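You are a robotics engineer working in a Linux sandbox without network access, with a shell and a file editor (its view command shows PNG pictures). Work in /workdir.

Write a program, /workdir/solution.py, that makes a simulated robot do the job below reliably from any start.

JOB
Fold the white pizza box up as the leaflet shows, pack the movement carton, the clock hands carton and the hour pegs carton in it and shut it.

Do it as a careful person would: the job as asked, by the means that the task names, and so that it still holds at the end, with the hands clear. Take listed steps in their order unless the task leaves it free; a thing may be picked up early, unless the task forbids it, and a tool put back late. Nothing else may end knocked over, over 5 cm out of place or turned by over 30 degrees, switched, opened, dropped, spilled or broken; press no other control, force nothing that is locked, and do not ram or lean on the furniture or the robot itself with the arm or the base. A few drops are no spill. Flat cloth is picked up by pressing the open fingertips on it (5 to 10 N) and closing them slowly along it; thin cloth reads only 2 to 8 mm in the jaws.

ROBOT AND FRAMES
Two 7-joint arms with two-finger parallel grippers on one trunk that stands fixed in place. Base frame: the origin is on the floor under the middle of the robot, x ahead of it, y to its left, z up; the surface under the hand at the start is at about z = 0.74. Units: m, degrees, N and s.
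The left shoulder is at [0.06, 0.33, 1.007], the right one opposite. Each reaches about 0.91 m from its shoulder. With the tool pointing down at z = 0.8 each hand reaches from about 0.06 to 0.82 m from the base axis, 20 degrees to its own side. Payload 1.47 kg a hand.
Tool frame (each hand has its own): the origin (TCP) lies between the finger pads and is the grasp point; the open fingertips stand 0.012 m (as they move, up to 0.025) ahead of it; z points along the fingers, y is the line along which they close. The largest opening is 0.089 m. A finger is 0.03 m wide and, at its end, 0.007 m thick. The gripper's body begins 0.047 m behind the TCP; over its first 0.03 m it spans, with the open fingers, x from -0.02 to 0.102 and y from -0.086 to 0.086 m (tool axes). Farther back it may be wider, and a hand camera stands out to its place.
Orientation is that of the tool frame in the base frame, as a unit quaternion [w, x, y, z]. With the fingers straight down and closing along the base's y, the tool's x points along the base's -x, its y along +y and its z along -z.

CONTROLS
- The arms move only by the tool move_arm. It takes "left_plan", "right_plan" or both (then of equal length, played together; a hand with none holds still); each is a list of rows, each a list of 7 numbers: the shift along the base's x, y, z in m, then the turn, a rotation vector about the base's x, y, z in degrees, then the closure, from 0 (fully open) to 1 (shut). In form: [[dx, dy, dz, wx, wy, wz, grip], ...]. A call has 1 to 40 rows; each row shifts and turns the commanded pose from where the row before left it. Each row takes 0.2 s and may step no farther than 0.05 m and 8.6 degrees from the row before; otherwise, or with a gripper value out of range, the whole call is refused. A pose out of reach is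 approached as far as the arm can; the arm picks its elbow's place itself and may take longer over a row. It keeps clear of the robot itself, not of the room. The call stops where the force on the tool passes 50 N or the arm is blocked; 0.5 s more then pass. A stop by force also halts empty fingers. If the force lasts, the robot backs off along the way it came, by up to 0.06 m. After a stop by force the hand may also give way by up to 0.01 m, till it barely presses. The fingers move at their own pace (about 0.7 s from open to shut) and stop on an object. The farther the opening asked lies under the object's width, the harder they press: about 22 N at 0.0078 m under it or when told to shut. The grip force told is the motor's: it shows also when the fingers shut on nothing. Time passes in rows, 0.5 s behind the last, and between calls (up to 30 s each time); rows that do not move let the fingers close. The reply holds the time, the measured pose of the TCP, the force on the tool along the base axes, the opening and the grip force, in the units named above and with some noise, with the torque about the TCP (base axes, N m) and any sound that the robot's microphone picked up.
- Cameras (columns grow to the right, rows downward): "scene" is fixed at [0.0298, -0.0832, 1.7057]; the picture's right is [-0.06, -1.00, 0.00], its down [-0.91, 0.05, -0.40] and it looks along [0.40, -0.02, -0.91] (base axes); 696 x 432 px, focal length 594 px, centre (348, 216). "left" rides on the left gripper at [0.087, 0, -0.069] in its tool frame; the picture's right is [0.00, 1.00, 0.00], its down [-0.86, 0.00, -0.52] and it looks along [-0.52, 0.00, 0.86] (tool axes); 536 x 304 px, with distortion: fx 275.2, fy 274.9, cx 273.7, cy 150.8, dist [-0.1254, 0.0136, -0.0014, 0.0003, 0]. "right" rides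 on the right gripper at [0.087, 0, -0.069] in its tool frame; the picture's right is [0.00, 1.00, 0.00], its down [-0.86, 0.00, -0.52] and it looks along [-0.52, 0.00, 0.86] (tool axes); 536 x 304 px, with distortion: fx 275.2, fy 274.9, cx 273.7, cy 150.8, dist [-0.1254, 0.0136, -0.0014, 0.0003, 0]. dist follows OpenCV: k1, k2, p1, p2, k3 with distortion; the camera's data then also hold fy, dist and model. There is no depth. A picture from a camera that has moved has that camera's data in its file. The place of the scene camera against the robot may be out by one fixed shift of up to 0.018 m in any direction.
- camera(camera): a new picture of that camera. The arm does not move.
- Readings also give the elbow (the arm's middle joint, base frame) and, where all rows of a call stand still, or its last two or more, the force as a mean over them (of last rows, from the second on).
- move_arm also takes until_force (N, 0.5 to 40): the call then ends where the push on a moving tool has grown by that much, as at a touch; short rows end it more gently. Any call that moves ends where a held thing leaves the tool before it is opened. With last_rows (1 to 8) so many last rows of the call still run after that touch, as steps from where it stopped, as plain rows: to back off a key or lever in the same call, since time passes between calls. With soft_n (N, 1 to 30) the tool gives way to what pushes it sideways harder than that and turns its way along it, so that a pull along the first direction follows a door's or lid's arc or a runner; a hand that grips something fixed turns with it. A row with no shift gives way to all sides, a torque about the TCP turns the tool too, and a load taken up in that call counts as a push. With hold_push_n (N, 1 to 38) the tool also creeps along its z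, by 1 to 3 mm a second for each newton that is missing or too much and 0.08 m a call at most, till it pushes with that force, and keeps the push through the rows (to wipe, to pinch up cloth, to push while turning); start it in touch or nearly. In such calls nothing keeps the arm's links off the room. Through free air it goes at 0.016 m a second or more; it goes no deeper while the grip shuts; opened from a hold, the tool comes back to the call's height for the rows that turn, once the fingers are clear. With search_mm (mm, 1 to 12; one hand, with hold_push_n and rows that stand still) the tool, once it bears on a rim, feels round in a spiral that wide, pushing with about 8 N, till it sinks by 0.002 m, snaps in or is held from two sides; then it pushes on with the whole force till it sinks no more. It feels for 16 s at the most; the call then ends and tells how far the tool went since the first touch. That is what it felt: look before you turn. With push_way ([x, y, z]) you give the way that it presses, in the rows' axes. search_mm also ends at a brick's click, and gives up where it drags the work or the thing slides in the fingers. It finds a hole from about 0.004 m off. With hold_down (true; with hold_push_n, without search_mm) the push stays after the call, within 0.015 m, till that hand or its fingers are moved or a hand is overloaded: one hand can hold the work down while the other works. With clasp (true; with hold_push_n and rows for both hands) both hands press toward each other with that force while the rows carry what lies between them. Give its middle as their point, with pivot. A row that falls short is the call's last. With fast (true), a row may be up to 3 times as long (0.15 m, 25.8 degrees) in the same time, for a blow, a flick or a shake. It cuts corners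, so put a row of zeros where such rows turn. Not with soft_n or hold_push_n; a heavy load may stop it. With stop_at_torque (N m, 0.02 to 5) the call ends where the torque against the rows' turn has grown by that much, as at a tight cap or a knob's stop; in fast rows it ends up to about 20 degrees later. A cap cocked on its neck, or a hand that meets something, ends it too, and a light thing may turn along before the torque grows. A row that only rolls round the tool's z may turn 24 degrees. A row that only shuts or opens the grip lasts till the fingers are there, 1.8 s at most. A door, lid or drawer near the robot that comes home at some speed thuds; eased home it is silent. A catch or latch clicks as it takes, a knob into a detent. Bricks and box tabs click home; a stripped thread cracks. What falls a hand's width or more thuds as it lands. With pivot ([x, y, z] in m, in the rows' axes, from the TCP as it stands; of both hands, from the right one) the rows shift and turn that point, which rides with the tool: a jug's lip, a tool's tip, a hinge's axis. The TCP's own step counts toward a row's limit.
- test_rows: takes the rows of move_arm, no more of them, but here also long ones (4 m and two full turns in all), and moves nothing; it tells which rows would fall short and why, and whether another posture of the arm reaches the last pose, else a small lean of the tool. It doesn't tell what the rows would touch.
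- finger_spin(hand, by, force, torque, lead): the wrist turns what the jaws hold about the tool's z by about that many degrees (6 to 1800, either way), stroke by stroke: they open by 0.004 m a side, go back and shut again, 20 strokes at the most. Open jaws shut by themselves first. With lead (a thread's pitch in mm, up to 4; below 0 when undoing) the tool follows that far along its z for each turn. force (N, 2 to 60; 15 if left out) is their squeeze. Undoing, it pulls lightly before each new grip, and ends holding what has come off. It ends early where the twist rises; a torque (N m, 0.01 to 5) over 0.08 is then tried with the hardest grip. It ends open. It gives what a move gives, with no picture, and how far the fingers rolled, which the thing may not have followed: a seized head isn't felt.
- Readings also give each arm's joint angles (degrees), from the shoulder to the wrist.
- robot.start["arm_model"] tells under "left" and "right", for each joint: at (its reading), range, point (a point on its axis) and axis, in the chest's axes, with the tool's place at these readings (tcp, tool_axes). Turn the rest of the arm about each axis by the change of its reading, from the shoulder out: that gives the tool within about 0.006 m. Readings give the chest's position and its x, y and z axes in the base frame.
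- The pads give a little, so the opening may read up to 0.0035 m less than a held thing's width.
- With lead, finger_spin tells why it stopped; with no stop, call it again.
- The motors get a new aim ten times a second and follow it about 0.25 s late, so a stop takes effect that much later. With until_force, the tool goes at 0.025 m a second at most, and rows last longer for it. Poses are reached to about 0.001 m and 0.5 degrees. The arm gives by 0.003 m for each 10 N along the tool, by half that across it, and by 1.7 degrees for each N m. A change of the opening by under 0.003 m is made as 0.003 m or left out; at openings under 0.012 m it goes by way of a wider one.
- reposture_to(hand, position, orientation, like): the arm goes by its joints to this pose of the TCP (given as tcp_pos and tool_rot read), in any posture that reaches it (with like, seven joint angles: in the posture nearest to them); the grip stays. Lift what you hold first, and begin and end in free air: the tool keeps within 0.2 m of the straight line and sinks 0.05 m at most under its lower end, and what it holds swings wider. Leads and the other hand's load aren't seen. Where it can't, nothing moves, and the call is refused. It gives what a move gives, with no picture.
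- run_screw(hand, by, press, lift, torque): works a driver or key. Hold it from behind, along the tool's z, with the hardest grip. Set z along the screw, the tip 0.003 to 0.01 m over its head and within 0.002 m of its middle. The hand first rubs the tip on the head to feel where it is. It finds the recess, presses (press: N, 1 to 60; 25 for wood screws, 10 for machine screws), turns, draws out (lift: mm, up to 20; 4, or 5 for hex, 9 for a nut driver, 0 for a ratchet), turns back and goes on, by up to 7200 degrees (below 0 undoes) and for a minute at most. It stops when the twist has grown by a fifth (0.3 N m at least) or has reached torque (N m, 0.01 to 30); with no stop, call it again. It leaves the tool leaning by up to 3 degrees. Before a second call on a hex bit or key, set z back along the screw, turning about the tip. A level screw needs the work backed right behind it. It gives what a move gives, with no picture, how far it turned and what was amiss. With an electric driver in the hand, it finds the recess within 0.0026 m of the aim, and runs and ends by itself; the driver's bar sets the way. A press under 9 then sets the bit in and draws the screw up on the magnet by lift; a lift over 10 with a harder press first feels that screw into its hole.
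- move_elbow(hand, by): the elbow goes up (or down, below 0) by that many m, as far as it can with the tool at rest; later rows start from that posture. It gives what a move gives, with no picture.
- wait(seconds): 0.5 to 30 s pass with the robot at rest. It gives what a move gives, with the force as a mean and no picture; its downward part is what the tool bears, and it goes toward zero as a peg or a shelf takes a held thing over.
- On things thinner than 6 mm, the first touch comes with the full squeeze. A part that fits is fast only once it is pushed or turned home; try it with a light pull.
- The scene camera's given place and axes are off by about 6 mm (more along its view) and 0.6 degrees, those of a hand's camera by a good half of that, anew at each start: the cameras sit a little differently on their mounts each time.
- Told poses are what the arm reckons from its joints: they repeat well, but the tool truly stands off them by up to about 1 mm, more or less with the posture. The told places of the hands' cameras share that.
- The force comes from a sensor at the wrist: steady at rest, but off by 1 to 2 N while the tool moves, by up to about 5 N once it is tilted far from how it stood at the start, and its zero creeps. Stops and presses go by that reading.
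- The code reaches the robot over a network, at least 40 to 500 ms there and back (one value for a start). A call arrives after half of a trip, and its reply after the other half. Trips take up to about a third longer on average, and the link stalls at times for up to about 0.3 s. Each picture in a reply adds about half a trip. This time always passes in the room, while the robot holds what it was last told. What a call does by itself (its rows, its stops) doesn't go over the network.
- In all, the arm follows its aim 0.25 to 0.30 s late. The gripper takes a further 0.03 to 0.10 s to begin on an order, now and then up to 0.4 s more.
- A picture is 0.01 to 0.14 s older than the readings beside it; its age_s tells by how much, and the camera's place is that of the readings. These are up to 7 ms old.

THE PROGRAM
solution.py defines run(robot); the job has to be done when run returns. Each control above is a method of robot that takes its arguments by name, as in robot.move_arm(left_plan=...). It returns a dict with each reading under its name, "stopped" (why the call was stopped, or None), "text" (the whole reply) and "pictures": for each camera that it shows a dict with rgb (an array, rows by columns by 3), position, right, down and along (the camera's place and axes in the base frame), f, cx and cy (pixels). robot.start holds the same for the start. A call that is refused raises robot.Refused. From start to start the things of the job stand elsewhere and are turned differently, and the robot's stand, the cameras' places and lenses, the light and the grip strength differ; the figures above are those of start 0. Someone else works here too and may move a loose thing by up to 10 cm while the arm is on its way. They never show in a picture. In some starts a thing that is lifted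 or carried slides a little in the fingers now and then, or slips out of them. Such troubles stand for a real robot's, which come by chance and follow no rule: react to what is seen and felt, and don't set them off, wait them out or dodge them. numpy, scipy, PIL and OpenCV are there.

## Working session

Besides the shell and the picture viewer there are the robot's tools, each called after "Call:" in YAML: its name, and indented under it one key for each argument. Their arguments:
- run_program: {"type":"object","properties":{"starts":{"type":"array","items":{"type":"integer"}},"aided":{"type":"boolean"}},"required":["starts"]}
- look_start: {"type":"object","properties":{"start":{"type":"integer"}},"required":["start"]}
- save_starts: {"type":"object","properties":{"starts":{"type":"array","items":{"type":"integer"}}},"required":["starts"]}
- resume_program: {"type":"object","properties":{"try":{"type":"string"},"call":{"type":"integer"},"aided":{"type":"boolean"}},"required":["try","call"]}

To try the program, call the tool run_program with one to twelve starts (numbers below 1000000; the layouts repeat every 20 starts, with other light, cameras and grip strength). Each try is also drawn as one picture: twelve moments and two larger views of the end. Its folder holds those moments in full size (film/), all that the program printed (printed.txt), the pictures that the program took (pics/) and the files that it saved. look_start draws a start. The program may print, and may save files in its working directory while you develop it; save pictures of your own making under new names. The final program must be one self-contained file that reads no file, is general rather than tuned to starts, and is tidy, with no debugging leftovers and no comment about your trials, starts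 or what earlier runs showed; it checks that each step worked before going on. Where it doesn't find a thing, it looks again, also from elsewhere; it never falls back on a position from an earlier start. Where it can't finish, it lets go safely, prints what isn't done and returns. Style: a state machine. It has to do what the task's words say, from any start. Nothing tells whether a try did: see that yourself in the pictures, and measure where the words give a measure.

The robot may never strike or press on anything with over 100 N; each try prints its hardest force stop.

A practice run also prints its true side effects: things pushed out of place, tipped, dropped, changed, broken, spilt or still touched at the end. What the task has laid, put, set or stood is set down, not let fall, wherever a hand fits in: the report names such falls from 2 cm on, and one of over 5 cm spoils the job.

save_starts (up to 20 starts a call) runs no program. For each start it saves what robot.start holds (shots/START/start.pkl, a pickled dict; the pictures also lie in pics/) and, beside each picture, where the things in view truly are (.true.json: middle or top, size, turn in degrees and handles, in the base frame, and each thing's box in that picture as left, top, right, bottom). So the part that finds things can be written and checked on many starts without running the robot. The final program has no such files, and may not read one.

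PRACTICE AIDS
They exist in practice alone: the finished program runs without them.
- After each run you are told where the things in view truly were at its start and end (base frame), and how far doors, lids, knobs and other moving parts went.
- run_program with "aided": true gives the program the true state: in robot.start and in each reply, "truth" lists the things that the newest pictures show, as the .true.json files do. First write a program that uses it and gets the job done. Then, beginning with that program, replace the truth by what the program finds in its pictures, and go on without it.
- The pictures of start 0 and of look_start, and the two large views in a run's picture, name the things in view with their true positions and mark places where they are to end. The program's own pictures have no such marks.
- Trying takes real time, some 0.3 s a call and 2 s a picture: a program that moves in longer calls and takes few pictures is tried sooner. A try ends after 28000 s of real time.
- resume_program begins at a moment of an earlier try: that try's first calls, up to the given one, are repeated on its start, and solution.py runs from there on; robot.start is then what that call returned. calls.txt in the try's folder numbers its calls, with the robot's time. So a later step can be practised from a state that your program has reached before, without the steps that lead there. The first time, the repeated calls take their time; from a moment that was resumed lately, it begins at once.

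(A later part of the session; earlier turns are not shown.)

```bash
cd /workdir; cat src/a_geometry.py src/b_box.py
```

```text
"""Fold the pizza box as its leaflet shows, pack the three cartons in it and shut it.

Lengths are in mm, angles in degrees, forces in N. World axes are the robot's base axes with
z = 0 on the table. Box axes start under the middle of the box's base: x points to the far
side, y to the front wall. A place is (x, y, yaw) on the table.
"""
import itertools
import math
import re
from collections import namedtuple

import cv2
import numpy as np
from scipy.optimize import least_squares
from scipy.spatial.transform import Rotation

X, Y, Z = np.eye(3)
TABLE = np.array([0.0, 0.0, 740.0])
FULL_OPENING = 88.8


class Trouble(Exception):
    """A step did not go as meant; the hands back off and look again."""


# ---------------------------------------------------------------- geometry

def vec(*values):
    return np.array(values, float)


def unit(a):
    return a / (np.linalg.norm(a, axis=-1, keepdims=True) + 1e-12)


def dot(a, b):
    return np.sum(a * b, axis=-1)


def cos(angle):
    return math.cos(math.radians(angle))


def sin(angle):
    return math.sin(math.radians(angle))


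def wrap(angle, period=360):
    return (angle + period / 2) % period - period / 2


def heading(angle):
    return vec(cos(angle), sin(angle), 0)


def ramp(x, xs, ys):
    return float(np.interp(x, xs, ys))


def turn(axis, angle):
    """Rotation matrix about a unit axis."""
    k = np.array([[0, -axis[2], axis[1]], [axis[2], 0, -axis[0]], [-axis[1], axis[0], 0]])
    return np.eye(3) + sin(angle) * k + (1 - cos(angle)) * k @ k


def turn_by(rotation_vector):
    return turn(unit(rotation_vector), np.linalg.norm(rotation_vector))


def turn_of(matrix):
    return Rotation.from_matrix(matrix).as_rotvec(degrees=True)


def to_world(place, points):
    return points @ turn(Z, place[2]).T + vec(place[0], place[1], 0)


def to_local(place, points):
    return (points - vec(place[0], place[1], 0)) @ turn(Z, place[2])


def finger_reach(opening):
    """How far the fingertips stand ahead of the TCP: the fingers swing on 55 mm links."""
    return np.sqrt(55 ** 2 - (opening / 2 - 9) ** 2) - 29.9


def tool_axes(camera, toward=X, lean=0):
    """Fingers down with the camera on the given side, then the wrist leant toward a side."""
    upright = np.column_stack([camera, np.cross(-Z, camera), -Z])
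    return turn(np.cross(Z, toward), lean) @ upright


class Pose(namedtuple("Pose", "tcp axes opening")):
    """Where a hand is aimed, and how wide its fingers are asked to be."""

    @classmethod
    def of_tip(cls, at, axes, opening, point=(0, 0, 0)):
        """The pose that puts a point of the fingertips' plane (tool axes) at a spot."""
        return cls(vec(*at) - axes @ (vec(*point) + Z * finger_reach(opening)), axes, opening)

    def tip(self, point=(0, 0, 0)):
        return self.tcp + self.axes @ (vec(*point) + Z * finger_reach(self.opening))

    def shifted(self, by):
        return self._replace(tcp=self.tcp + by)

    def opened(self, opening):
        return self._replace(opening=opening)

    def turned(self, rotation, point):
        return Pose.of_tip(self.tip(point), rotation @ self.axes, self.opening, point)

    def in_world(self, place):
        return Pose(to_world(place, self.tcp), turn(Z, place[2]) @ self.axes, self.opening)

    def in_local(self, place):
        return Pose(to_local(place, self.tcp), turn(Z, -place[2]) @ self.axes, self.opening)


# ---------------------------------------------------------------- the box's shape

HALF_CARD = 1.5
Panel = namedtuple("Panel", "parent hinge out outline cuts")


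def make_panels():
    """Panels of the flat blank, parents first. An outline is convex; its first edge is the
    hinge, and cuts lists the edges that are cut rather than creased."""
    panels = {}

    def add(name, parent, out, outline, cuts):
        points = np.array([(x, y, HALF_CARD) for x, y in outline])
        panels[name] = Panel(parent, (points[0] + points[1]) / 2, out, points, cuts)

    def strip(y0, half0, y1, half1):
        return [(-half0, y0), (half0, y0), (half1, y1), (-half1, y1)]

    add("base", None, Y, strip(-91.6, 96.5, 91.5, 96.5), ())
    add("front wall", "base", Y, strip(91.5, 96.5, 140.5, 96.5), (1, 3))
    add("wall top", "front wall", Y, strip(140.5, 94.3, 147.6, 94.3), ())
    add("inner wall", "wall top", Y, strip(147.6, 93.8, 192.8, 91), (1, 2, 3))
    add("back wall", "base", -Y, strip(-91.6, 96.5, -140.7, 96.5), (1, 3))
    add("lid", "back wall", -Y, strip(-140.7, 92, -314, 92), ())
    add("flap", "lid", -Y, strip(-314, 86, -354, 75), (1, 2, 3))
    for side, s in (("far", 1), ("near", -1)):
        def mirrored(*outline):
            return [(s * x, y) for x, y in outline]
        add(f"{side} side", "base", s * X,
            mirrored((96.5, -88), (96.5, 88), (145.5, 88), (145.5, -88)), (2,))
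        add(f"{side} front ear", f"{side} side", Y,
            mirrored((99, 88), (143.4, 88), (143.4, 129), (134, 146.7), (99, 146.7)), (1, 2, 3, 4))
        add(f"{side} back ear", f"{side} side", -Y,
            mirrored((99, -88), (143.4, -88), (143.4, -129), (134, -146.7), (99, -146.7)),
            (1, 2, 3, 4))
        add(f"{side} wing", "lid", s * X,
            mirrored((92, -148), (92, -307), (131.4, -292), (131.4, -191), (120, -170), (107, -155)),
            (1, 2, 3, 4, 5))
    return panels


PANELS = make_panels()
NAMES = list(PANELS)


def outline_tables():
    """Each panel's edges as half planes, and evenly spread sample points along them."""
    most = max(len(panel.outline) for panel in PANELS.values())
    normals, limits = np.zeros((len(NAMES), most, 3)), np.full((len(NAMES), most), 1e6)
    samples = []
    for i, panel in enumerate(PANELS.values()):
        for k, (a, b) in enumerate(zip(panel.outline, np.roll(panel.outline, -1, 0))):
            out = unit(np.cross(b - a, Z))
            out *= np.sign(out @ (a - panel.outline.mean(0)))
            normals[i, k], limits[i, k] = out, out @ a
            count = int(np.linalg.norm(b - a) / 6)
            samples += [(i, a + (b - a) * j / count, out, k in panel.cuts) for j in range(1, count)]
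    panels, points, outs, cuts = map(np.array, zip(*samples))
    tabs = (points[:, 1] > 192) & (abs(abs(points[:, 0]) - 53) < 17)
    return normals, limits, panels, points + np.outer(tabs, 3.2 * Y), outs, cuts


EDGE_NORMALS, EDGE_LIMITS, SAMPLE_PANEL, SAMPLE_POINT, SAMPLE_OUT, SAMPLE_CUT = outline_tables()


class Box:
    """The box as it is believed to be: its place and the angle of each crease."""

    def __init__(self, place, angles=None):
        self.place = vec(*place)
        self.angles = dict.fromkeys(NAMES[1:], 0.0) | (angles or {})

    def but(self, angles=(), place=None):
        return Box(self.place if place is None else place, self.angles | dict(angles))

    def frames(self):
        """Per panel, the turn and shift that take flat blank coordinates to the world."""
        frames = {"base": (turn(Z, self.place[2]), vec(*self.place[:2], 0))}
        for name, angle in self.angles.items():
            panel = PANELS[name]
            axes, origin = frames[panel.parent]
            fold = turn(np.cross(panel.out, Z), angle)
            frames[name] = (axes @ fold, origin + axes @ (panel.hinge - fold @ panel.hinge))
        return tuple(map(np.array, zip(*frames.values())))

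    def points(self, panels=SAMPLE_PANEL, flat=SAMPLE_POINT):
        axes, origins = self.frames()
        return np.einsum("nij,nj->ni", axes[panels], flat) + origins[panels]

    def shifts(self, other):
        """How far each sample point lies from the same one of another box."""
        return np.linalg.norm(self.points() - other.points(), axis=1)

    def outlines(self):
        return [panel.outline @ axes.T + origin
                for panel, axes, origin in zip(PANELS.values(), *self.frames())]

    def hits(self, eye, targets, grow=0.0):
        """For each ray and panel, how far beyond its target the ray meets the panel (or inf)."""
        axes, origins = self.frames()
        start = np.einsum("pji,pj->pi", axes, eye - origins)[:, None]
        ways = unit(targets - eye) @ axes
        far = (HALF_CARD - start[..., 2]) / (ways[..., 2] + 1e-9)
        spots = start + far[..., None] * ways
        inside = (spots @ EDGE_NORMALS.transpose(0, 2, 1) < EDGE_LIMITS[:, None] + grow).all(-1)
        return np.where(inside & (far > 0), far - np.linalg.norm(targets - eye, axis=1), np.inf).T

    def in_shade(self, eye, targets):
        """Whether rays end on a part of the box that is steep or has another part over it."""
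        hits = self.hits(eye, targets)
        far, met = hits.min(1), np.isfinite(hits.min(1))
        spots = targets + unit(targets - eye) * np.where(met, far - 10, 0)[:, None]
        steep = abs(self.frames()[0][hits.argmin(1), 2, 2]) < 0.3
        return met & (steep | (self.hits(vec(*self.place[:2], 1e5), spots).min(1) < 0))

    def distance(self, points):
        """Roughly how far each point is from the nearest panel that stands up."""
        axes, origins = self.frames()
        standing = [outline[:, 2].max() > 12 for outline in self.outlines()]
        flat = (points.reshape(1, -1, 3) - origins[:, None]) @ axes
        beside = (flat @ EDGE_NORMALS.transpose(0, 2, 1) - EDGE_LIMITS[:, None]).max(-1).clip(0)
        gaps = np.hypot(beside, flat[..., 2] - HALF_CARD)[standing]
        return gaps.min(0, initial=1e3).reshape(points.shape[:-1])
```

```bash
cd /workdir; cat src/c_arm.py src/d_vision.py src/e_scene.py
```

```text
# ---------------------------------------------------------------- the arms' shape and reach

UPPER_ARM, FOREARM, FOREARM_BEND = 297.7, 351.1, 12.75
WRIST_BACK, WRIST_ASIDE = 247, 76
HAND_BALLS = np.array([(0, 28, -92, 38), (0, -28, -92, 38), (0, 0, -135, 44), (0, 0, -185, 44),
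                       (0, 0, -235, 48), (90, 0, -80, 30), (55, 0, -120, 24)], float)
FINGER_BALLS = np.array([(4, -8, 17), (6, -30, 18), (10, -52, 18), (28, -74, 20)], float)
RADII = np.concatenate([FINGER_BALLS[:, 2], FINGER_BALLS[:, 2], HAND_BALLS[:, 3],
                        [45, 54, 46, 46, 48, 52, 56, 62]])
FINGERS, CAMERA_BALL, HAND = 8, 13, 15


def arm_posture(shoulder, tcp, axes, most_roll=145):
    """Wrist and elbow of an arm with its elbow up, the roll of its last joint, and the mm by
    which the arm is from being stretched, folded up or bent too far at the wrist."""
    along = axes[..., 2]
    back = tcp - WRIST_BACK * along
    across = unit(np.cross(Z, back - shoulder))
    aside = unit(np.cross(across, along))
    wrist = back + WRIST_ASIDE * aside
    span = np.linalg.norm(wrist - shoulder, axis=-1)
    way = unit(wrist - shoulder)
    ahead = np.clip((span ** 2 + UPPER_ARM ** 2 - FOREARM ** 2) / (2 * span), -UPPER_ARM, UPPER_ARM)
    up = unit(Z - way * way[..., 2:])
    elbow = shoulder + way * ahead[..., None] + up * np.sqrt(UPPER_ARM ** 2 - ahead ** 2)[..., None]
    forearm = unit(wrist - elbow)
    bend = np.degrees(np.arctan2(-dot(forearm, aside), dot(forearm, along))) + FOREARM_BEND
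    roll = np.degrees(np.arctan2(-dot(aside, axes[..., 1]), -dot(aside, axes[..., 0])))
    slack = np.minimum.reduce([UPPER_ARM + FOREARM - 8 - span, span - 160, 2 * (most_roll - abs(roll)),
                               2 * (bend + 25), np.linalg.norm((wrist - shoulder)[..., :2], axis=-1) - 140])
    return wrist, elbow, roll, slack


def arm_balls(tcp, axes, opening, wrist, elbow):
    """Centres of the balls (see RADII) that stand for fingers, hand, camera, wrist and forearm."""
    opening = np.asarray(opening, float)[..., None]
    aside, ahead = opening / 2 + FINGER_BALLS[:, 0], finger_reach(opening) + FINGER_BALLS[:, 1]
    fingers = [np.stack([0 * aside, s * aside, ahead], -1) for s in (1, -1)]
    hand = np.broadcast_to(HAND_BALLS[:, :3], opening.shape[:-1] + (len(HAND_BALLS), 3))
    local = np.concatenate([*fingers, hand], -2)
    motor = wrist + 50 * unit(np.cross(axes[..., 2], wrist - tcp))
    shares = np.linspace(0, 1, len(RADII) - HAND - 1)[:, None]
    forearm = wrist[..., None, :] * (1 - shares) + elbow[..., None, :] * shares
    return np.concatenate([tcp[..., None, :] + local @ np.swapaxes(axes, -1, -2), motor[..., None, :], forearm], -2)


def arm_gap(balls, others):
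    """Least gap between two arms, for every pairing of their postures."""
    a, b = balls.reshape(-1, 3), others.reshape(-1, 3)
    squares = dot(a, a)[:, None] + dot(b, b) - 2 * a @ b.T
    gaps = np.sqrt(squares.clip(0)).reshape(-1, len(RADII), len(b) // len(RADII), len(RADII))
    return (gaps - RADII[:, None, None] - RADII).min((1, 3))


# ---------------------------------------------------------------- pictures

WOOD = vec(1, 0.81, 0.62)


class View:
    """One picture of a hand camera. All pictures of that camera share its mount: its error
    against the hand (a shift and a turn in camera axes), then the arm's error in x and y."""

    def __init__(self, picture, mount, balls, around=None):
        self.rgb = picture["rgb"].astype(np.float32)
        self.mount = mount
        self.position = vec(*picture["position"]) * 1000 - TABLE
        self.axes = np.array([picture[key] for key in ("right", "down", "along")])
        self.focal = vec(picture["f"], picture.get("fy", picture["f"]))
        self.centre = vec(picture["cx"], picture["cy"])
        self.dist = vec(*picture.get("dist", [0] * 5))
        self.clear = self.clear_of(balls, around)
        self.table_edge = around.edge if around else 0
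        self.red = self.rgb[..., 0].copy()
        self.wood = self.wood_colour()
        self.rgb *= np.float32(WOOD * self.wood[0] / self.wood)
        self.pale = self.rgb[..., 2] - np.float32(WOOD[2]) * self.red

    def wood_colour(self):
        """The colour of the wood, which is the brownest part of the picture; it tells the cast."""
        lit = self.rgb[(self.red > 40) & (self.red < 250) & (self.clear > 0)][::7]
        green, blue = lit[:, 1:].T / lit[:, 0]
        warm = (green > 0.62) & (green < 1) & (blue < green - 0.1)
        if warm.sum() < 400:
            return 120 * WOOD
        brown = warm & (blue < 1.4 * np.sort(blue[warm])[200])
        return np.median(lit[brown, 0]) * vec(1, np.median(green[brown]), np.median(blue[brown]))

    def clear_of(self, balls, around):
        """1 where neither the robot nor the leaflet stands in the picture."""
        height, width = self.rgb.shape[:2]
        pixels = np.mgrid[1.5:width:4, 1.5:height:4].T
        rays = unit(self.rays(pixels.reshape(-1, 2)))
        offsets, radii = balls[:, :3] - self.position, balls[:, 3]
        ahead = rays @ offsets.T
        outside = np.linalg.norm(offsets, axis=1) > radii + 5
        hidden = ((dot(offsets, offsets) - ahead ** 2 < radii ** 2) & (ahead > 0) & outside).any(1)
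        if around:
            hidden |= around.leaflet_hit(self.position, rays)
        small = cv2.erode((~hidden).reshape(pixels.shape[:2]).astype(np.float32), np.ones((3, 3)))
        clear = cv2.resize(small, (width, height), interpolation=cv2.INTER_NEAREST)
        clear[:4] = clear[-4:] = clear[:, :4] = clear[:, -4:] = 0
        return clear

    @property
    def eye(self):
        return self.position + self.mount[:3] @ self.axes + vec(*self.mount[6:], 0)

    def has_table_behind(self, points):
        sight = points - self.eye
        x, y, _ = (self.eye + sight * self.eye[2] / np.maximum(-sight[:, 2:], 1e-3)).T
        return (x > self.table_edge) & (x < 1000) & (abs(y) < 700)

    def rays(self, pixels):
        flat = cv2.undistortPoints(((pixels - self.centre) / self.focal)[:, None], np.eye(3), self.dist)
        return np.column_stack([flat[:, 0], np.ones(len(pixels))]) @ turn_by(self.mount[3:6]) @ self.axes

    def project(self, points):
        """Pixels of world points; those far outside the view come out far outside the picture."""
        seen = (points - self.eye) @ (turn_by(self.mount[3:6]) @ self.axes).T
        depth = np.maximum(seen[..., 2], 1e-3)
        x, y = np.clip(seen[..., 0] / depth, -1.8, 1.8), np.clip(seen[..., 1] / depth, -1.8, 1.8)
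        k1, k2, p1, p2, k3 = self.dist
        r2 = x * x + y * y
        gain = np.where(r2 < 3, 1 + k1 * r2 + k2 * r2 ** 2 + k3 * r2 ** 3, 2)
        return self.centre + self.focal * np.stack(
            [x * gain + 2 * p1 * x * y + p2 * (r2 + 2 * x * x),
             y * gain + p1 * (r2 + 2 * y * y) + 2 * p2 * x * y], -1)


def sample(image, pixels):
    """Values of an image at a table of pixels; 0 outside."""
    if not pixels.size:
        return np.zeros(pixels.shape[:-1] + image.shape[2:])
    return cv2.remap(image, pixels.astype(np.float32), None, cv2.INTER_LINEAR)


# ---------------------------------------------------------------- fitting the box to pictures

Edges = namedtuple("Edges", "panels flat pixels normals")


def expected_edges(view, box):
    """Points of the box's outline where this view should show white card next to something
    duller: a cut edge, the table, or a part in shade. Normals point from white to dull."""
    axes = box.frames()[0][SAMPLE_PANEL]
    face, out = axes[:, :, 2], np.einsum("nij,nj->ni", axes, SAMPLE_OUT)
    sight = box.points() - view.eye
    pixel = np.linalg.norm(sight, axis=1) / view.focal[0]
    sight = unit(sight)
    across = unit(np.cross(sight, np.cross(face, out)))
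    cut_shows = SAMPLE_CUT & (dot(out, sight) < 0) & (abs(dot(face, across)) * 2 * HALF_CARD > 1.5 * pixel)
    toward_eye = -np.sign(dot(face, sight))
    rows = np.concatenate([np.arange(len(face)), np.flatnonzero(cut_shows)])
    sides = np.concatenate([toward_eye, -toward_eye[cut_shows]])
    flat = SAMPLE_POINT[rows] + Z * HALF_CARD * sides[:, None]
    points = box.points(SAMPLE_PANEL[rows], flat)
    pixels = view.project(points)
    keep = sample(view.clear, pixels[None])[0] > 0.99
    rows, sides, flat, points, pixels = (a[keep] for a in (rows, sides, flat, points, pixels))
    panels, cut_shows, across, face, out = (a[rows] for a in (SAMPLE_PANEL, cut_shows, across, face, out))
    dull = across * np.sign(np.where(cut_shows, -sides * dot(face, across), dot(out, across)))[:, None]
    inner, outer = (points + way * dull * pixel[rows, None] for way in (-4, 4))
    upward = sides * face[:, 2]
    on_table = view.has_table_behind(points) & np.isinf(box.hits(view.eye, outer).min(1)) & (upward > -0.2)
    on_shade = box.in_shade(view.eye, outer) & (upward > 0.75) & (points[:, 2] > 10)
    blocked = box.hits(view.eye, points, grow=2)
    blocked[np.arange(len(panels)), panels] = np.inf
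    keep = (blocked.min(1) > -1) & np.isfinite(box.hits(view.eye, inner).min(1)) & (cut_shows | on_table | on_shade)
    tangents = view.project(points + np.cross(dull, unit(points - view.eye))) - pixels
    normals = unit(tangents[:, ::-1] * (1, -1))
    normals *= np.sign(dot(normals, view.project(points + dull) - pixels))[:, None]
    return Edges(panels[keep], flat[keep], pixels[keep], normals[keep])


def edge_profiles(view, edges, reach):
    """Steps (pixels) along the normals, the drop from white to dull at each, and where that is an edge."""
    steps = np.arange(-reach - 3, reach + 3.25, 0.5)
    lines = edges.pixels[:, None] + steps[:, None] * edges.normals[:, None]
    aside = (edges.normals[:, ::-1] * (1.5, -1.5))[:, None]
    pale = sum(sample(view.pale, lines + k * aside) for k in (-1, 0, 1)) / 3
    white = sum(pale[:, k:len(steps) - 10 + k] for k in range(4)) / 4
    dull = sum(pale[:, 10 - k:len(steps) - k] for k in range(4)) / 4
    drop = (white - dull) * (sample(view.clear, lines[:, 5:-5]) > 0.99)
    return steps[5:-5], drop, (drop > 3 + 0.08 * sample(view.red, lines[:, :-10])) & (drop > 0.35 * white)


def match_edges(view, edges, reach):
    """How many pixels along its normal each expected edge is seen, and whether it is seen."""
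    steps, drop, strong = edge_profiles(view, edges, reach)
    rows, best = np.arange(len(drop)), (drop * np.exp(-0.5 * (steps / (reach + 1)) ** 2))[:, 1:-1].argmax(1) + 1
    before, peak, after = (drop[rows, best + k] for k in (-1, 0, 1))
    finer = np.clip((after - before) / np.maximum(2 * (2 * peak - before - after), 1e-3), -1, 1)
    return steps[best] + 0.5 * finer, strong[rows, best] & (peak >= 0.97 * np.maximum(before, after))


def edge_tally(views, box, reach=1.5):
    """Per panel, how many edge points the views should show and how many they do."""
    expected, found = np.zeros((2, len(NAMES)))
    for view in views:
        edges = expected_edges(view, box)
        np.add.at(expected, edges.panels, 1)
        np.add.at(found, edges.panels, match_edges(view, edges, reach)[1])
    return expected, found


def fit_box(views, box, doubts, reaches, drift=30, mounts=(), loose=()):
    """The box that fits the views best. doubts says by how many degrees creases may differ from
    the belief, drift by how many mm the place may. Given mounts are fitted too; loose panels are
    left out."""
    names = list(doubts)
    known = 3 + len(names)
    prior = np.concatenate([box.place, [box.angles[name] for name in names], np.zeros(8 * len(mounts))])
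    sigma = np.concatenate([[drift, drift, drift / 3], list(doubts.values()), [4, 4, 6, 0.4, 0.4, 0.4, 2, 2] * len(mounts)])
    values = np.concatenate([prior[:known], *mounts])

    def guess(values):
        for mount, part in zip(mounts, values[known:].reshape(-1, 8)):
            mount[:] = part
        return box.but(zip(names, values[3:known]), values[:3])

    def misses(values):
        trial = guess(values)
        return np.concatenate([dot(view.project(trial.points(edges.panels, edges.flat)) - edges.pixels,
                                   edges.normals) - offsets for view, edges, offsets in matches])

    for reach in reaches:
        matches = []
        for view in views:
            edges = expected_edges(view, guess(values))
            offsets, seen = match_edges(view, edges, reach)
            seen &= ~np.isin(edges.panels, loose)
            matches.append((view, Edges(*(a[seen] for a in edges)), offsets[seen]))
        miss = misses(values)
        slopes = np.column_stack([(misses(values + 0.01 * e) - miss) / 0.01 for e in np.eye(len(values))])
        step = np.zeros(len(values))
        for scale in (reach, reach / 2, reach / 4, reach / 4):
            weights = 0.2 / (1 + ((miss + slopes @ step) / max(scale, 0.7)) ** 2) ** 2
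            stiffness = (slopes.T * weights) @ slopes + np.diag(sigma ** -2.0)
            step = np.linalg.solve(stiffness, (prior - values) / sigma ** 2 - (slopes.T * weights) @ miss)
        values = values + step
    return guess(values)


def agreement(views, box):
    """Grows with every expected edge that the views show and falls with every one they lack."""
    expected, found = edge_tally(views, box, 2.5)
    return found.sum() - 0.4 * expected.sum()


def share_seen(views, box, reach=2.5, loose=()):
    """The share of the expected edges that is seen, with or without those of the loose panels."""
    expected, found = tally = np.array(edge_tally(views, box, reach))
    firm_expected, firm_found = np.delete(tally, list(loose), 1)
    return max(found.sum() / max(expected.sum(), 30), firm_found.sum() / max(firm_expected.sum(), 70))


def other_places(views, box, loose):
    """The two best places nearby for the box, by a vote of all edges but those of the loose panels."""
    shifts = np.mgrid[-48:49:2, -48:49:2, -8:9].reshape(3, -1).T
    votes = -np.linalg.norm(shifts * (1, 1, 3), axis=1) / 5
    for view in views:
        edges = expected_edges(view, box)
        edges = Edges(*(a[~np.isin(edges.panels, loose)] for a in edges))
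        slopes = [dot(view.project(box.but(place=box.place + way).points(edges.panels, edges.flat)) - edges.pixels,
                      edges.normals) for way in (X, Y, Z)]
        steps, _, strong = edge_profiles(view, edges, 80)
        for slope, there in zip(np.transpose(slopes), strong):
            votes += np.interp(shifts @ slope, steps, there, 0, 0)
    for _ in range(2):
        shift = shifts[votes.argmax()]
        votes[np.linalg.norm(shifts - shift, axis=1) < 8] = -np.inf
        yield box.place + shift


def read_box(views, box, guesses):
    """The box as the views show it, near where it was and with its creases as they were or as
    in one of the guesses, and its lead over the guesses that differ much from it. None if the
    views do not show it there."""
    if not guesses and box.angles["front wall"] < 75:
        guesses = [{side: box.angles[side] + by} for side in ("near side", "far side") if box.angles[side]
                   for by in (-10, -5, 5, 10)]
    doubts = ({name: 3 for name, angle in box.angles.items() if angle}
              | {name: 8 for guess in guesses for name in guess})
    loose = np.unique(SAMPLE_PANEL[np.any([box.shifts(box.but(guess)) > 12 for guess in [{}, *guesses]], 0)])
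    best, score = None, -np.inf
    for rank, place in enumerate(itertools.chain([box.place], other_places(views, box, loose))):
        start, handicap = box.but(place=place), min(rank, 1) * (5 + np.linalg.norm((place - box.place) * (1, 1, 3)) / 4)
        placed = fit_box(views, start, {}, (5, 3), 1.6, loose=loose)
        likely = sorted(guesses, key=lambda guess: -agreement(views, placed.but(guess)))
        for guess in [{}, *likely[:3]]:
            fit = fit_box(views, start.but(guess), doubts, (7, 4, 3, 2.5), 3 if rank else 1.6)
            if agreement(views, fit) - handicap > score:
                best, score = fit, agreement(views, fit) - handicap
        if share_seen(views, best) > 0.8:
            break
    if share_seen(views, best, 4, loose) < ramp(np.linalg.norm((best.place - box.place)[:2]), (5, 10), (0.55, 0.7)):
        return box if edge_tally(views, box)[0].sum() < 60 else None, 0
    rivals = [agreement(views, rival) for rival in map(best.but, guesses) if np.sum(rival.shifts(best) > 12) > 5]
    return best, agreement(views, best) - max(rivals, default=-np.inf)
# ---------------------------------------------------------------- the table and what is on it

CELL = 4.0
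MAP_CORNER = vec(60, -900)
MAP_POINTS = np.dstack([*np.mgrid[60:1000:CELL, -900:700:CELL], np.zeros((235, 400))])
LEAFLET_HALF, LEAFLET_HEIGHT, LEAFLET_DEPTH, LEAFLET_LEAN = 210, 265, 195, 27
CLUTTER_HEIGHT = 36


def cells(points):
    """Map pixels (column, row) of world points."""
    return ((points[..., :2] - MAP_CORNER) / CELL)[..., ::-1]


def table_map(views):
    """Seen from above: 1 where something lies, -1 where any view shows bare wood, else 0."""
    wood, seen = np.zeros((2, *MAP_POINTS.shape[:2]), bool)
    for view in views:
        pixels = view.project(MAP_POINTS)
        clear, rgb = sample(view.clear, pixels) > 0.99, sample(view.rgb, pixels)
        red, green = rgb[..., 0], rgb[..., 1]
        brown = sample(view.pale, pixels) < np.minimum(0.15 * view.wood[0], 0.16 * red)
        wood |= clear & brown & (green > 0.7 * red) & (red > 25)
        seen |= clear
    return np.where(wood, -1, seen).astype(np.float32)


def near_edge(covered):
    """The x at which the wood begins."""
    wood = (covered[:, abs(MAP_POINTS[0, :, 1]) < 500] < 0).mean(1)
    begins = np.convolve(wood, np.repeat([1, -1], 8), "valid")[:90].argmax() + 7.5
    return MAP_CORNER[0] + CELL * begins


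def stencil(outlines, shape, shift=0):
    mask = np.zeros(shape, np.uint8)
    for outline in outlines:
        corners = np.round((cells(outline) + shift) * 16).astype(np.int32)
        cv2.fillConvexPoly(mask, cv2.convexHull(corners), 1, shift=4)
    return mask


def best_place(covered, outlines, yaws, unknown=(), within=None):
    """Score (up to 2) and place at which outlines fit the map best: covered inside, bare
    around. Nothing counts inside the unknown outlines; within masks the places to try."""
    half = int(max(np.linalg.norm(outline[:, :2], axis=1).max() for outline in outlines) / CELL) + 6
    padded, shape = np.pad(covered, half), (2 * half + 1,) * 2
    shift = half - cells(np.zeros(3))
    best = (-np.inf, None)
    for yaw in yaws:
        inside, left_out = (stencil([to_world((0, 0, yaw), outline) for outline in group], shape, shift)
                            for group in (outlines, unknown))
        around = cv2.dilate(inside, np.ones((9, 9))) & ~inside & ~left_out
        pattern = (inside / inside.sum() - around / around.sum()).astype(np.float32)
        _, score, _, (column, row) = cv2.minMaxLoc(cv2.matchTemplate(padded, pattern, cv2.TM_CCORR), within)
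        if score > best[0]:
            best = (score, vec(*MAP_POINTS[row, column, :2], wrap(yaw)))
    return best


def rectangle(x0, x1, half):
    return np.array([(x0, -half, 0), (x1, -half, 0), (x1, half, 0), (x0, half, 0)], float)


def find_box(views, last=None):
    """The flat blank anywhere, or the box as it was last seen within 150 mm of that place; None
    if it is not in the views. A raised lid hides some of the table behind the box."""
    covered, box = table_map(views), last or Box((0, 0, 0))
    covered[MAP_POINTS[..., 0] < near_edge(covered)] = 0
    within = np.uint8(np.linalg.norm(MAP_POINTS[..., :2] - box.place[:2], axis=-1) < 150) if last else None
    outlines = box.but(place=(0, 0, 0)).outlines()
    low = [outline for outline in outlines if outline[:, 2].max() < 60]
    behind = [rectangle(-160, 160, 140) - 230 * Y] * (len(low) < len(outlines))
    score, place = best_place(covered, low, box.place[2] + (np.arange(-45, 46, 3) if last else np.arange(0, 360, 3)), behind, within)
    return box.but(place=place) if score > 1.1 else None


class Surroundings:
    """What hands and box have to keep clear of: table edge, leaflet and low things."""

    def __init__(self, views, box):
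        covered = table_map(views)
        self.edge = near_edge(covered)
        own = cv2.dilate(stencil(box.outlines(), covered.shape), np.ones((5, 5))) > 0
        covered[own | (MAP_POINTS[..., 0] < self.edge + 8)] = -1
        score, self.leaflet = best_place(covered, [rectangle(0, 40, LEAFLET_HALF)], np.arange(-30, 31, 1.5),
                                         unknown=[rectangle(20, 80, LEAFLET_HALF + 40)])
        if score < 1.3:
            raise Trouble("the leaflet is not in view")
        clutter = cv2.morphologyEx((covered > 0).astype(np.uint8), cv2.MORPH_OPEN, np.ones((3, 3)))
        clutter = cv2.morphologyEx(clutter, cv2.MORPH_CLOSE, np.ones((13, 13)))
        self.free = CELL * (cv2.distanceTransform(1 - clutter, cv2.DIST_L2, 5) - 0.5)

    def leaflet_hit(self, eye, rays):
        start, ways = to_local(self.leaflet, eye), rays @ turn(Z, self.leaflet[2])
        face = vec(-cos(LEAFLET_LEAN), 0, sin(LEAFLET_LEAN))
        far = -(start @ face) / (ways @ face - 1e-9)
        _, aside, height = (start + far[:, None] * ways).T
        return (far > 0) & (abs(aside) < LEAFLET_HALF) & (height > 0) & (height < LEAFLET_HEIGHT)

    def room(self, points):
        """How far points are from the leaflet and from the low things."""
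        depth, aside, height = np.moveaxis(to_local(self.leaflet, points), -1, 0)
        face = height * sin(LEAFLET_LEAN) - depth * cos(LEAFLET_LEAN)
        beyond = np.stack([face, abs(aside) - LEAFLET_HALF, height - LEAFLET_HEIGHT, depth - LEAFLET_DEPTH])
        leaflet = np.linalg.norm(beyond.clip(0), axis=0) + np.minimum(beyond.max(0), 0)
        column, row = np.moveaxis(np.round(cells(points)).astype(int), -1, 0)
        free = self.free[row.clip(0, self.free.shape[0] - 1), column.clip(0, self.free.shape[1] - 1)]
        return leaflet, np.hypot(free.clip(0), (height - CLUTTER_HEIGHT).clip(0))


# ---------------------------------------------------------------- the cartons

Carton = namedtuple("Carton", "name size channel spot")
CARTONS = [Carton("movement carton", vec(58, 58, 22), 2, vec(30, 33, 90)),
           Carton("clock hands carton", vec(105, 32, 16), 0, vec(-57, -4, 90)),
           Carton("hour pegs carton", vec(75, 42, 18), 1, vec(30, -40, 0))]
Sighting = namedtuple("Sighting", "place floor size misfit")
WAYS_ROUND = np.array([heading(angle)[:2] for angle in range(0, 360, 10)])


def carton_corners(size, place, floor):
    return to_world(place, np.array(list(itertools.product((-0.5, 0.5), (-0.5, 0.5), (0, 1)))) * size) + floor * Z


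def carton_outlines(view, carton):
    """Outlines (pixels) of the patches of the carton's colour, and whether they carry a pale label."""
    rgb = cv2.GaussianBlur(view.rgb, (0, 0), 0.7) + 3
    red, green, blue = np.moveaxis(rgb, -1, 0)
    mask = [(red > 1.5 * green) & (red > 1.5 * blue),
            (green > 1.18 * red) & (green > 1.11 * blue),
            (blue > 1.3 * red) & (blue > 1.13 * green)][carton.channel] & (rgb.max(-1) > 22)
    mask = cv2.morphologyEx(mask.astype(np.uint8), cv2.MORPH_CLOSE, np.ones((3, 3)))
    for contour in cv2.findContours(mask, cv2.RETR_EXTERNAL, cv2.CHAIN_APPROX_SIMPLE)[0]:
        hull = cv2.convexHull(contour)
        if cv2.contourArea(hull) > 300:
            inside = cv2.fillConvexPoly(np.zeros_like(mask), hull, 1) > 0
            label = inside & (mask == 0) & (rgb.min(-1) > 0.6 * rgb.max(-1))
            yield hull[:, 0].astype(float), label.sum() > 0.12 * inside.sum()


def fit_carton(view, box, outline, size, floor, doubt):
    """Where a block of that size lies if the outline is its own; doubt is how unsure the height
    of its floor is. Where the outline may be cut short, the block may be larger."""
    spans, rays = outline @ WAYS_ROUND.T, view.rays(outline)
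    seen = view.eye + rays * ((floor + 0.6 * size[2] - view.eye[2]) / np.minimum(rays[:, 2:], -0.1))
    whole = (sample(view.clear, outline[None])[0] > 0.99) & (box.hits(view.eye, seen, grow=4).min(1) > 0)
    reaches, whole = spans.max(0) + 0.5, (whole & np.roll(whole, 1) & np.roll(whole, -1))[spans.argmax(0)]
    (x, y), (length, width), yaw = cv2.minAreaRect(seen[:, :2].astype(np.float32))
    if whole.sum() < 8 or not 0.6 < max(length, width) / size[0] < 1.7:
        return Sighting(None, floor, size, np.inf)

    def misses(values):
        corners, blur = view.project(carton_corners(size, values[:3], values[3])), values[4]
        miss = (corners @ WAYS_ROUND.T).max(0) - reaches - blur
        return np.append(np.where(whole | (miss < 0), miss, 0.1 * miss), [(values[3] - floor) / doubt, 5 * (blur - 0.7)])

    fit = least_squares(misses, [x, y, yaw + 90 * (width > length), floor, 0.7], loss="soft_l1", max_nfev=30)
    misfit = np.sqrt(np.mean(fit.fun ** 2)) / max(np.ptp(spans, axis=0).mean() / 90, 1)
    return Sighting(fit.x[:3], fit.x[3], size, misfit + 1 - whole.mean() + abs(fit.x[3] - floor) / 40)


def find_carton(views, box, carton, floor=8, doubt=5):
    """The best sighting of a carton that lies flat or on its side, or None."""
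    sightings = []
    for view in views:
        for outline, labelled in carton_outlines(view, carton):
            for size in [carton.size] + [carton.size[[0, 2, 1]]] * (not labelled):
                sighting = fit_carton(view, box, outline, size, floor, doubt)
                sightings.append(sighting._replace(misfit=sighting.misfit + 1.2 * (not labelled)))
    return min((s for s in sightings if s.misfit < 3 and s.floor > -10), key=lambda s: s.misfit, default=None)
```

```bash
cd /workdir; cat src/f_hand.py src/g_plan.py
```

```text
# ---------------------------------------------------------------- moving a hand

JOINT_STIFFNESS = vec(1500, 1500, 1000, 1000, 1000, 800, 800)
TOOL_GIVE = vec(0.15, 0.15, 0.3)


class Hand:
    """One arm. play() takes poses in world axes; everything else is in the box's axes."""

    def __init__(self, job, name):
        self.job, self.name = job, name
        self.model = job.robot.start["arm_model"][name]
        self.chest = vec(*job.robot.start["chest position"]) * 1000 - TABLE
        self.shoulder = self.chest + vec(*self.model["point"][1]) * 1000
        self.side = np.sign(self.shoulder[1])
        self.mount = np.zeros(8)
        self.opening = min(self.told.opening, FULL_OPENING)
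        self.holding = False

    def reading(self, key):
        return np.array(self.job.reply[f"{self.name}_{key}"], float)

    @property
    def told(self):
        axes = Rotation.from_quat(np.roll(self.reading("tool_rot"), -1)).as_matrix()
        return Pose(self.reading("tcp_pos") * 1000 - TABLE, axes, float(self.reading("width")) * 1000)

    @property
    def now(self):
        return self.told.shifted(vec(*self.mount[6:], 0))

    def is_near(self, pose):
        return (np.linalg.norm(pose.tcp - self.now.tcp) < 12 and pose.opening == self.opening
                and np.linalg.norm(turn_of(pose.axes @ self.now.axes.T)) < 4)

    def grips(self, width):
        return abs(self.told.opening - width) < 5 and self.reading("grasp_force") > 4

    def joints(self):
        """A point on each joint's axis and that axis, as the arm stands."""
        axes, origin, points, ways = np.eye(3), self.chest, [], []
        for angle, at, point, axis in zip(self.reading("joint angles"), self.model["at"],
                                          np.array(self.model["point"]) * 1000, unit(np.array(self.model["axis"]))):
            points.append(axes @ point + origin)
            ways.append(axes @ axis)
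            axes = axes @ turn(axis, angle - at)
            origin = points[-1] - axes @ point
        return np.array(points), np.array(ways)

    def balls(self):
        points = self.joints()[0]
        return arm_balls(*self.now, points[5], points[3])

    def roll(self):
        aside = (self.joints()[0][5] - self.now.tcp) @ self.now.axes
        return math.degrees(math.atan2(-aside[1], -aside[0]))

    def raise_elbow(self):
        """The elbow drifts aside as the arm moves; bring it back up, where plans take it to be."""
        if np.linalg.norm(arm_posture(self.shoulder, *self.now[:2])[1] - self.joints()[0][3]) > 50:
            self.job.call("move_elbow", hand=self.name, by=0.2)

    def bearing(self, point):
        return math.degrees(math.atan2(point[1] - self.shoulder[1], point[0] - self.shoulder[0]))

    def compliance(self):
        """The mm that the tool gives for each N on it, in world axes."""
        points, ways = self.joints()
        levers, axes = np.cross(ways, self.now.tip() - points).T, self.now.axes
        return 1.05 * ((levers / JOINT_STIFFNESS) @ levers.T / 1000 + (axes * TOOL_GIVE) @ axes.T)

    def world_aim(self):
        """The commanded pose: where the tool would stand if nothing pushed it."""
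        force = self.reading("force")
        bend = self.compliance() @ force if np.linalg.norm(force) > 1.6 else 0
        return self.now.shifted(-bend).opened(self.opening)

    def play(self, poses, step=40, swing=8, start=None, carrying=False, **options):
        """Move through poses in rows of at most step mm and swing degrees, as steps from start if
        that is given. True if the move ended at a touch that was asked for."""
        last, rows = start or self.world_aim(), []
        for pose in poses:
            shift, rotation = pose.tcp - last.tcp, turn_of(pose.axes @ last.axes.T)
            count = max(1, math.ceil(max(np.linalg.norm(shift) / step, np.linalg.norm(rotation) / swing) - 1e-6))
            grip = np.clip(1 - pose.opening / FULL_OPENING, 0, 1)
            rows += [[*map(float, [*shift / count / 1000, *rotation / count, grip])]] * count
            last = pose
        self.opening, self.holding = last.opening, options.get("hold_down", False)
        while rows:
            reply = self.job.call("move_arm", **{f"{self.name}_plan": rows[:40]}, **options)
            stopped = reply["stopped"] or ""
            for key in reply:
                if "out of reach" in key:
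                    self.job.planner.wariness += 15 * ("other arm" in reply[key])
                    raise Trouble(f"the {self.name} hand fell short in {reply[key]}")
            if "as was asked" in stopped:
                return True
            if stopped and (carrying or "left the tool" not in stopped):
                raise Trouble(stopped)
            rows = rows[int(re.search(r"row (\d+)", stopped).group(1)) if stopped else 40:]
        return False

    @property
    def place(self):
        return self.job.box.place

    @property
    def pose(self):
        return self.now.in_local(self.place)

    @property
    def aim(self):
        return self.world_aim().in_local(self.place)

    @property
    def force(self):
        return self.reading("force") @ turn(Z, self.place[2])

    def give(self, force):
        axes = turn(Z, self.place[2])
        return axes.T @ self.compliance() @ axes @ force

    def move(self, poses, start=None, push=None, **options):
        """Move through poses; with push, the hand also creeps on till it pushes with that force."""
        if push is not None:
            options.update(hold_push_n=float(np.linalg.norm(push)),
                           push_way=[*map(float, turn(Z, self.place[2]) @ unit(push))])
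        return self.play([pose.in_world(self.place) for pose in poses],
                         start=start and start.in_world(self.place), **options)

    def shift(self, by, **options):
        return self.move([self.aim.shifted(by)], **options)

    def lower_to(self, pose):
        """Come down to a pose that should be in free air, ready to stop on anything in the way."""
        for _ in range(2):
            if not self.move([pose], step=10, until_force=6):
                return
        raise Trouble(f"the {self.name} hand met something on its way down")

    def touch_down(self, pose, force=3, step=3):
        """Feel for the surface that the hand should meet at a pose. A moving arm may read a force
        in free air, so a touch well above the pose only counts if it comes again and again."""
        for _ in range(4):
            if not self.move([pose.shifted(-9 * Z)], step=step, until_force=force):
                raise Trouble(f"the {self.name} hand felt nothing under it")
            if self.pose.tcp[2] < pose.tcp[2] + 2:
                return
        raise Trouble(f"the {self.name} hand met something on its way down")

    def come_down_on(self, pose):
        self.move([withdrawn(pose, 65)])
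        self.lower_to(withdrawn(pose, 18))
        self.touch_down(pose, force=4, step=4)

    def hold(self, pose, force):
        """Press the box down with the fingertips and keep pressing."""
        self.come_down_on(pose)
        way = -unit(self.give(Z))
        self.move([self.aim] * 4, push=-force * way[2] * way, hold_down=True)

    def lift_off(self):
        """Take the push off before drawing back, so that nothing is dragged along."""
        pose = self.now.opened(self.opening)
        self.play([pose, pose, pose.shifted(8 * Z), withdrawn(pose.shifted(8 * Z))])

    def retreat(self):
        """Let go of whatever the hand was doing, and take it up out of the way."""
        if self.holding:
            self.lift_off()
        elif self.now.tip()[2] < HOVER - 10:
            pose = self.now.opened(self.opening)
            if self.opening < self.now.opening - 3:
                pose = pose.opened(min(self.now.opening + 12, FULL_OPENING))
                self.play([pose] * 3)
            self.play([raised(pose)], step=15)

    def view(self):
        picture = self.job.robot.camera(camera=self.name)["pictures"][self.name]
        balls = np.vstack([np.column_stack([hand.balls(), RADII]) for hand in self.job.hands])
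        return View(picture, self.mount, balls, self.job.around)


# ---------------------------------------------------------------- choosing hands, places and routes

AMPLE = 24
HOVER = 125
Choice = namedtuple("Choice", "hand poses cost detail")
Plan = namedtuple("Plan", "score margin place work hold")


def raised(pose, height=HOVER):
    return pose.shifted(Z * max(0, height - pose.tip()[2]))


def withdrawn(pose, height=HOVER):
    """A pose drawn back along the fingers till their tips are that high."""
    return pose.shifted(pose.axes[:, 2] / pose.axes[2, 2] * max(0, height - pose.tip()[2]))


def sweep(start, goal, twist):
    """Poses from start to goal that roll about the tool's axis by about that twist."""
    tilt = np.cross(start.axes[:, 2], goal.axes[:, 2])
    angle = math.degrees(math.atan2(np.linalg.norm(tilt), start.axes[:, 2] @ goal.axes[:, 2]))
    rest = (turn(unit(tilt), angle) @ start.axes).T @ goal.axes
    twist += wrap(math.degrees(math.atan2(rest[1, 0], rest[0, 0])) - twist)
    count = math.ceil(max(np.linalg.norm(goal.tcp - start.tcp) / 45, math.hypot(angle, twist) / 7.9, 1))
    return [Pose(start.tcp + (goal.tcp - start.tcp) * share,
                 turn(unit(tilt), angle * share) @ start.axes @ turn(Z, twist * share), goal.opening)
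            for share in np.arange(1, count + 1) / count]


class Planner:
    """Judges poses by their margin: the mm by which they keep clear of limits and obstacles."""

    def __init__(self, job):
        self.job = job
        self.wariness = 0  # further mm that the arms keep between them

    def margins(self, hand, poses, places=np.zeros((1, 3)), passing=False):
        """For poses in box axes, at each place of the box: margins, and the arm's balls."""
        turns = np.array([turn(Z, yaw) for yaw in places[:, 2]])
        tcps, axes, openings = map(np.array, zip(*poses))
        tcps = tcps @ turns.transpose(0, 2, 1) + (places * (1, 1, 0))[:, None]
        axes = turns[:, None] @ axes
        wrist, elbow, _, slack = arm_posture(hand.shoulder, tcps, axes, 180 if passing else 145)
        balls = arm_balls(tcps, axes, np.broadcast_to(openings, slack.shape), wrist, elbow)
        gaps = [np.linalg.norm((balls - other.shoulder)[..., :2], axis=-1) - 65 for other in self.job.hands]
        gaps = [np.where(np.arange(len(RADII)) < HAND, gap, 1e3) for gap in gaps]
        if self.job.around:
            leaflet, low = self.job.around.room(balls)
            on_table = np.where(balls[..., 2] < 15, balls[..., 0] - self.job.around.edge + 20, 1e3)
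            gaps += [leaflet, low + 14, on_table]
        return np.minimum(slack + 20 * passing, (np.minimum.reduce(gaps) - RADII).min(-1)), balls

    def reach(self, hand, poses):
        """The margin of poses in world axes, whatever low things lie on the table."""
        tcps, axes, openings = map(np.array, zip(*poses))
        wrist, elbow, _, slack = arm_posture(hand.shoulder, tcps, axes)
        return min(slack.min(), (self.job.around.room(arm_balls(tcps, axes, openings, wrist, elbow))[0] - RADII).min())

    def clearance(self, hand, pose):
        """The margin of a pose in world axes, with the other hand where it is."""
        margins, balls = self.margins(hand, [pose])
        return min(margins.min(), *(arm_gap(balls, other.balls()).min() for other in self.job.hands if other is not hand))

    def margins_of(self, choices, places):
        return np.column_stack([self.margins(c.hand, c.poses, places)[0].min(1) for c in choices])

    def best_at(self, place, works, holds):
        """The best way to work, and to hold with the other hand, with the box at this place."""
        best = Plan(-np.inf, -np.inf, place, None, None)
        for worker in self.job.hands:
            options = [hold for hold in holds if hold.hand is not worker]
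            if options:
                poses = [pose for hold in options for pose in hold.poses]
                held, held_balls = self.margins(options[0].hand, poses, place[None])
                held, costs = held.reshape(len(options), -1).min(1), vec(*(hold.cost for hold in options))
                held_balls = held_balls.reshape(len(options), -1, len(RADII), 3)
            for work in (work for work in works if work.hand is worker):
                margin, balls = self.margins(worker, work.poses, place[None])
                margin, hold, cost = min(margin.min(), AMPLE), None, work.cost
                if holds:
                    useful = np.flatnonzero(np.minimum(held, margin) - costs - cost > best.score) if options else []
                    if not len(useful):
                        continue
                    gaps = 0.7 * (arm_gap(held_balls[useful], balls).reshape(len(useful), -1).min(1) - self.wariness)
                    both = np.minimum(np.minimum(held[useful], gaps), margin)
                    k = (both - costs[useful]).argmax()
                    margin, hold, cost = both[k], options[useful[k]], cost + costs[useful[k]]
                if margin - cost > best.score:
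                    best = Plan(margin - cost, margin, place, work, hold)
        return best

    def free_places(self):
        """Places to which the box can slide straight without meeting anything or tipping."""
        box, around = self.job.box, self.job.around
        outline = box.but(place=(0, 0, 0)).points()[::3]

        def room(place):
            leaflet, low = around.room(to_world(place, outline))
            return min(leaflet.min(), low.min())

        least = min(room(box.place) - 1, 14)
        places = []
        for place in itertools.product(np.arange(110, 310, 15) + around.edge, range(-380, 60, 20), range(-24, 25, 8)):
            change = place - box.place
            change[2] = wrap(change[2])
            if (to_world(place, -140 * Y)[0] > around.edge + 90 and room(place) > 20
                    and all(room(box.place + share * change) > least for share in (0.1, 0.25, 0.5, 0.75))):
                places.append(place)
        return np.array(places).reshape(-1, 3)

    def best(self, works, holds):
        """The best plan, with the box where it lies if that is good enough."""
        here = self.job.box.place
        best = self.best_at(here, works, holds)
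        places = self.free_places() if best.margin < 8 else []
        if len(places):
            trouble = 6 + np.linalg.norm((places - here) * (1, 1, 3), axis=1) / 40
            bounds = (self.margins_of(works, places).clip(max=AMPLE) - [w.cost for w in works]).max(1) - trouble
            for i in np.argsort(-bounds)[:250]:
                if bounds[i] <= best.score or best.margin > 18:
                    break
                plan = self.best_at(places[i], works, holds)
                if plan.score - trouble[i] > best.score:
                    best = plan._replace(score=plan.score - trouble[i])
        return best

    def route(self, hand, start, roll, goal, other_balls, height=None):
        """Margin and poses of the best way from start to goal, by default high over the box."""
        tallest = max(outline[:, 2].max() for outline in self.job.box.outlines()) if self.job.box else 0
        height = height or max(HOVER - 15, tallest + 40)
        first, last = raised(start, height), raised(goal, height)
        twist = roll - arm_posture(hand.shoulder, *last[:2])[2]
        routes = [sweep(first, last, twist)]
        for via in (vec(400, last.tcp[1], height + 70), vec(420, hand.side * 300, height + 90)):
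            there, turned = (Pose(via, turn(Z, hand.bearing(via) - hand.bearing(end.tcp)) @ end.axes, end.opening)
                             for end in (first, last))
            routes.append(sweep(first, there, 0) + sweep(there, turned, twist) + sweep(turned, last, 0))
        judged = []
        for cost, poses in enumerate(routes):
            poses = [first, *poses, goal]
            margins, balls = self.margins(hand, poses, passing=True)
            margin = min(margins.min(), arm_gap(balls, other_balls).min(), AMPLE)
            judged.append((margin - 5 * cost, poses))
        return max(judged, key=lambda entry: entry[0])

    def routes(self, goals):
        """Moves, one hand at a time, that bring hands to their goals (world axes); a hand that is
        in the way goes aside first."""
        left, right = self.job.hands
        rests = {hand: self.job.rest_pose(hand) for hand in self.job.hands if not hand.holding}
        best = (-np.inf, [])
        for aside in ([], [left], [right], [left, right], [right, left]):
            if best[0] > 10 or any(hand not in rests for hand in aside):
                continue
            for order in itertools.permutations(goals):
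                state = {hand: (hand.world_aim(), hand.roll(), hand.balls()) for hand in self.job.hands}
                score, moves = AMPLE, []
                for hand, goal in [(hand, rests[hand]) for hand in aside] + [(hand, goals[hand]) for hand in order]:
                    margin, poses = self.route(hand, *state[hand][:2], goal, state[right if hand is left else left][2])
                    wrist, elbow, roll, _ = arm_posture(hand.shoulder, *goal[:2])
                    state[hand] = (goal, roll, arm_balls(*goal, wrist, elbow))
                    score = min(score, margin)
                    moves.append((hand, poses))
                if score - 2 * len(aside) > best[0]:
                    best = (score - 2 * len(aside), moves)
        if best[0] < -30:
            raise Trouble("there is no clear way for the hands")
        return best[1]
```

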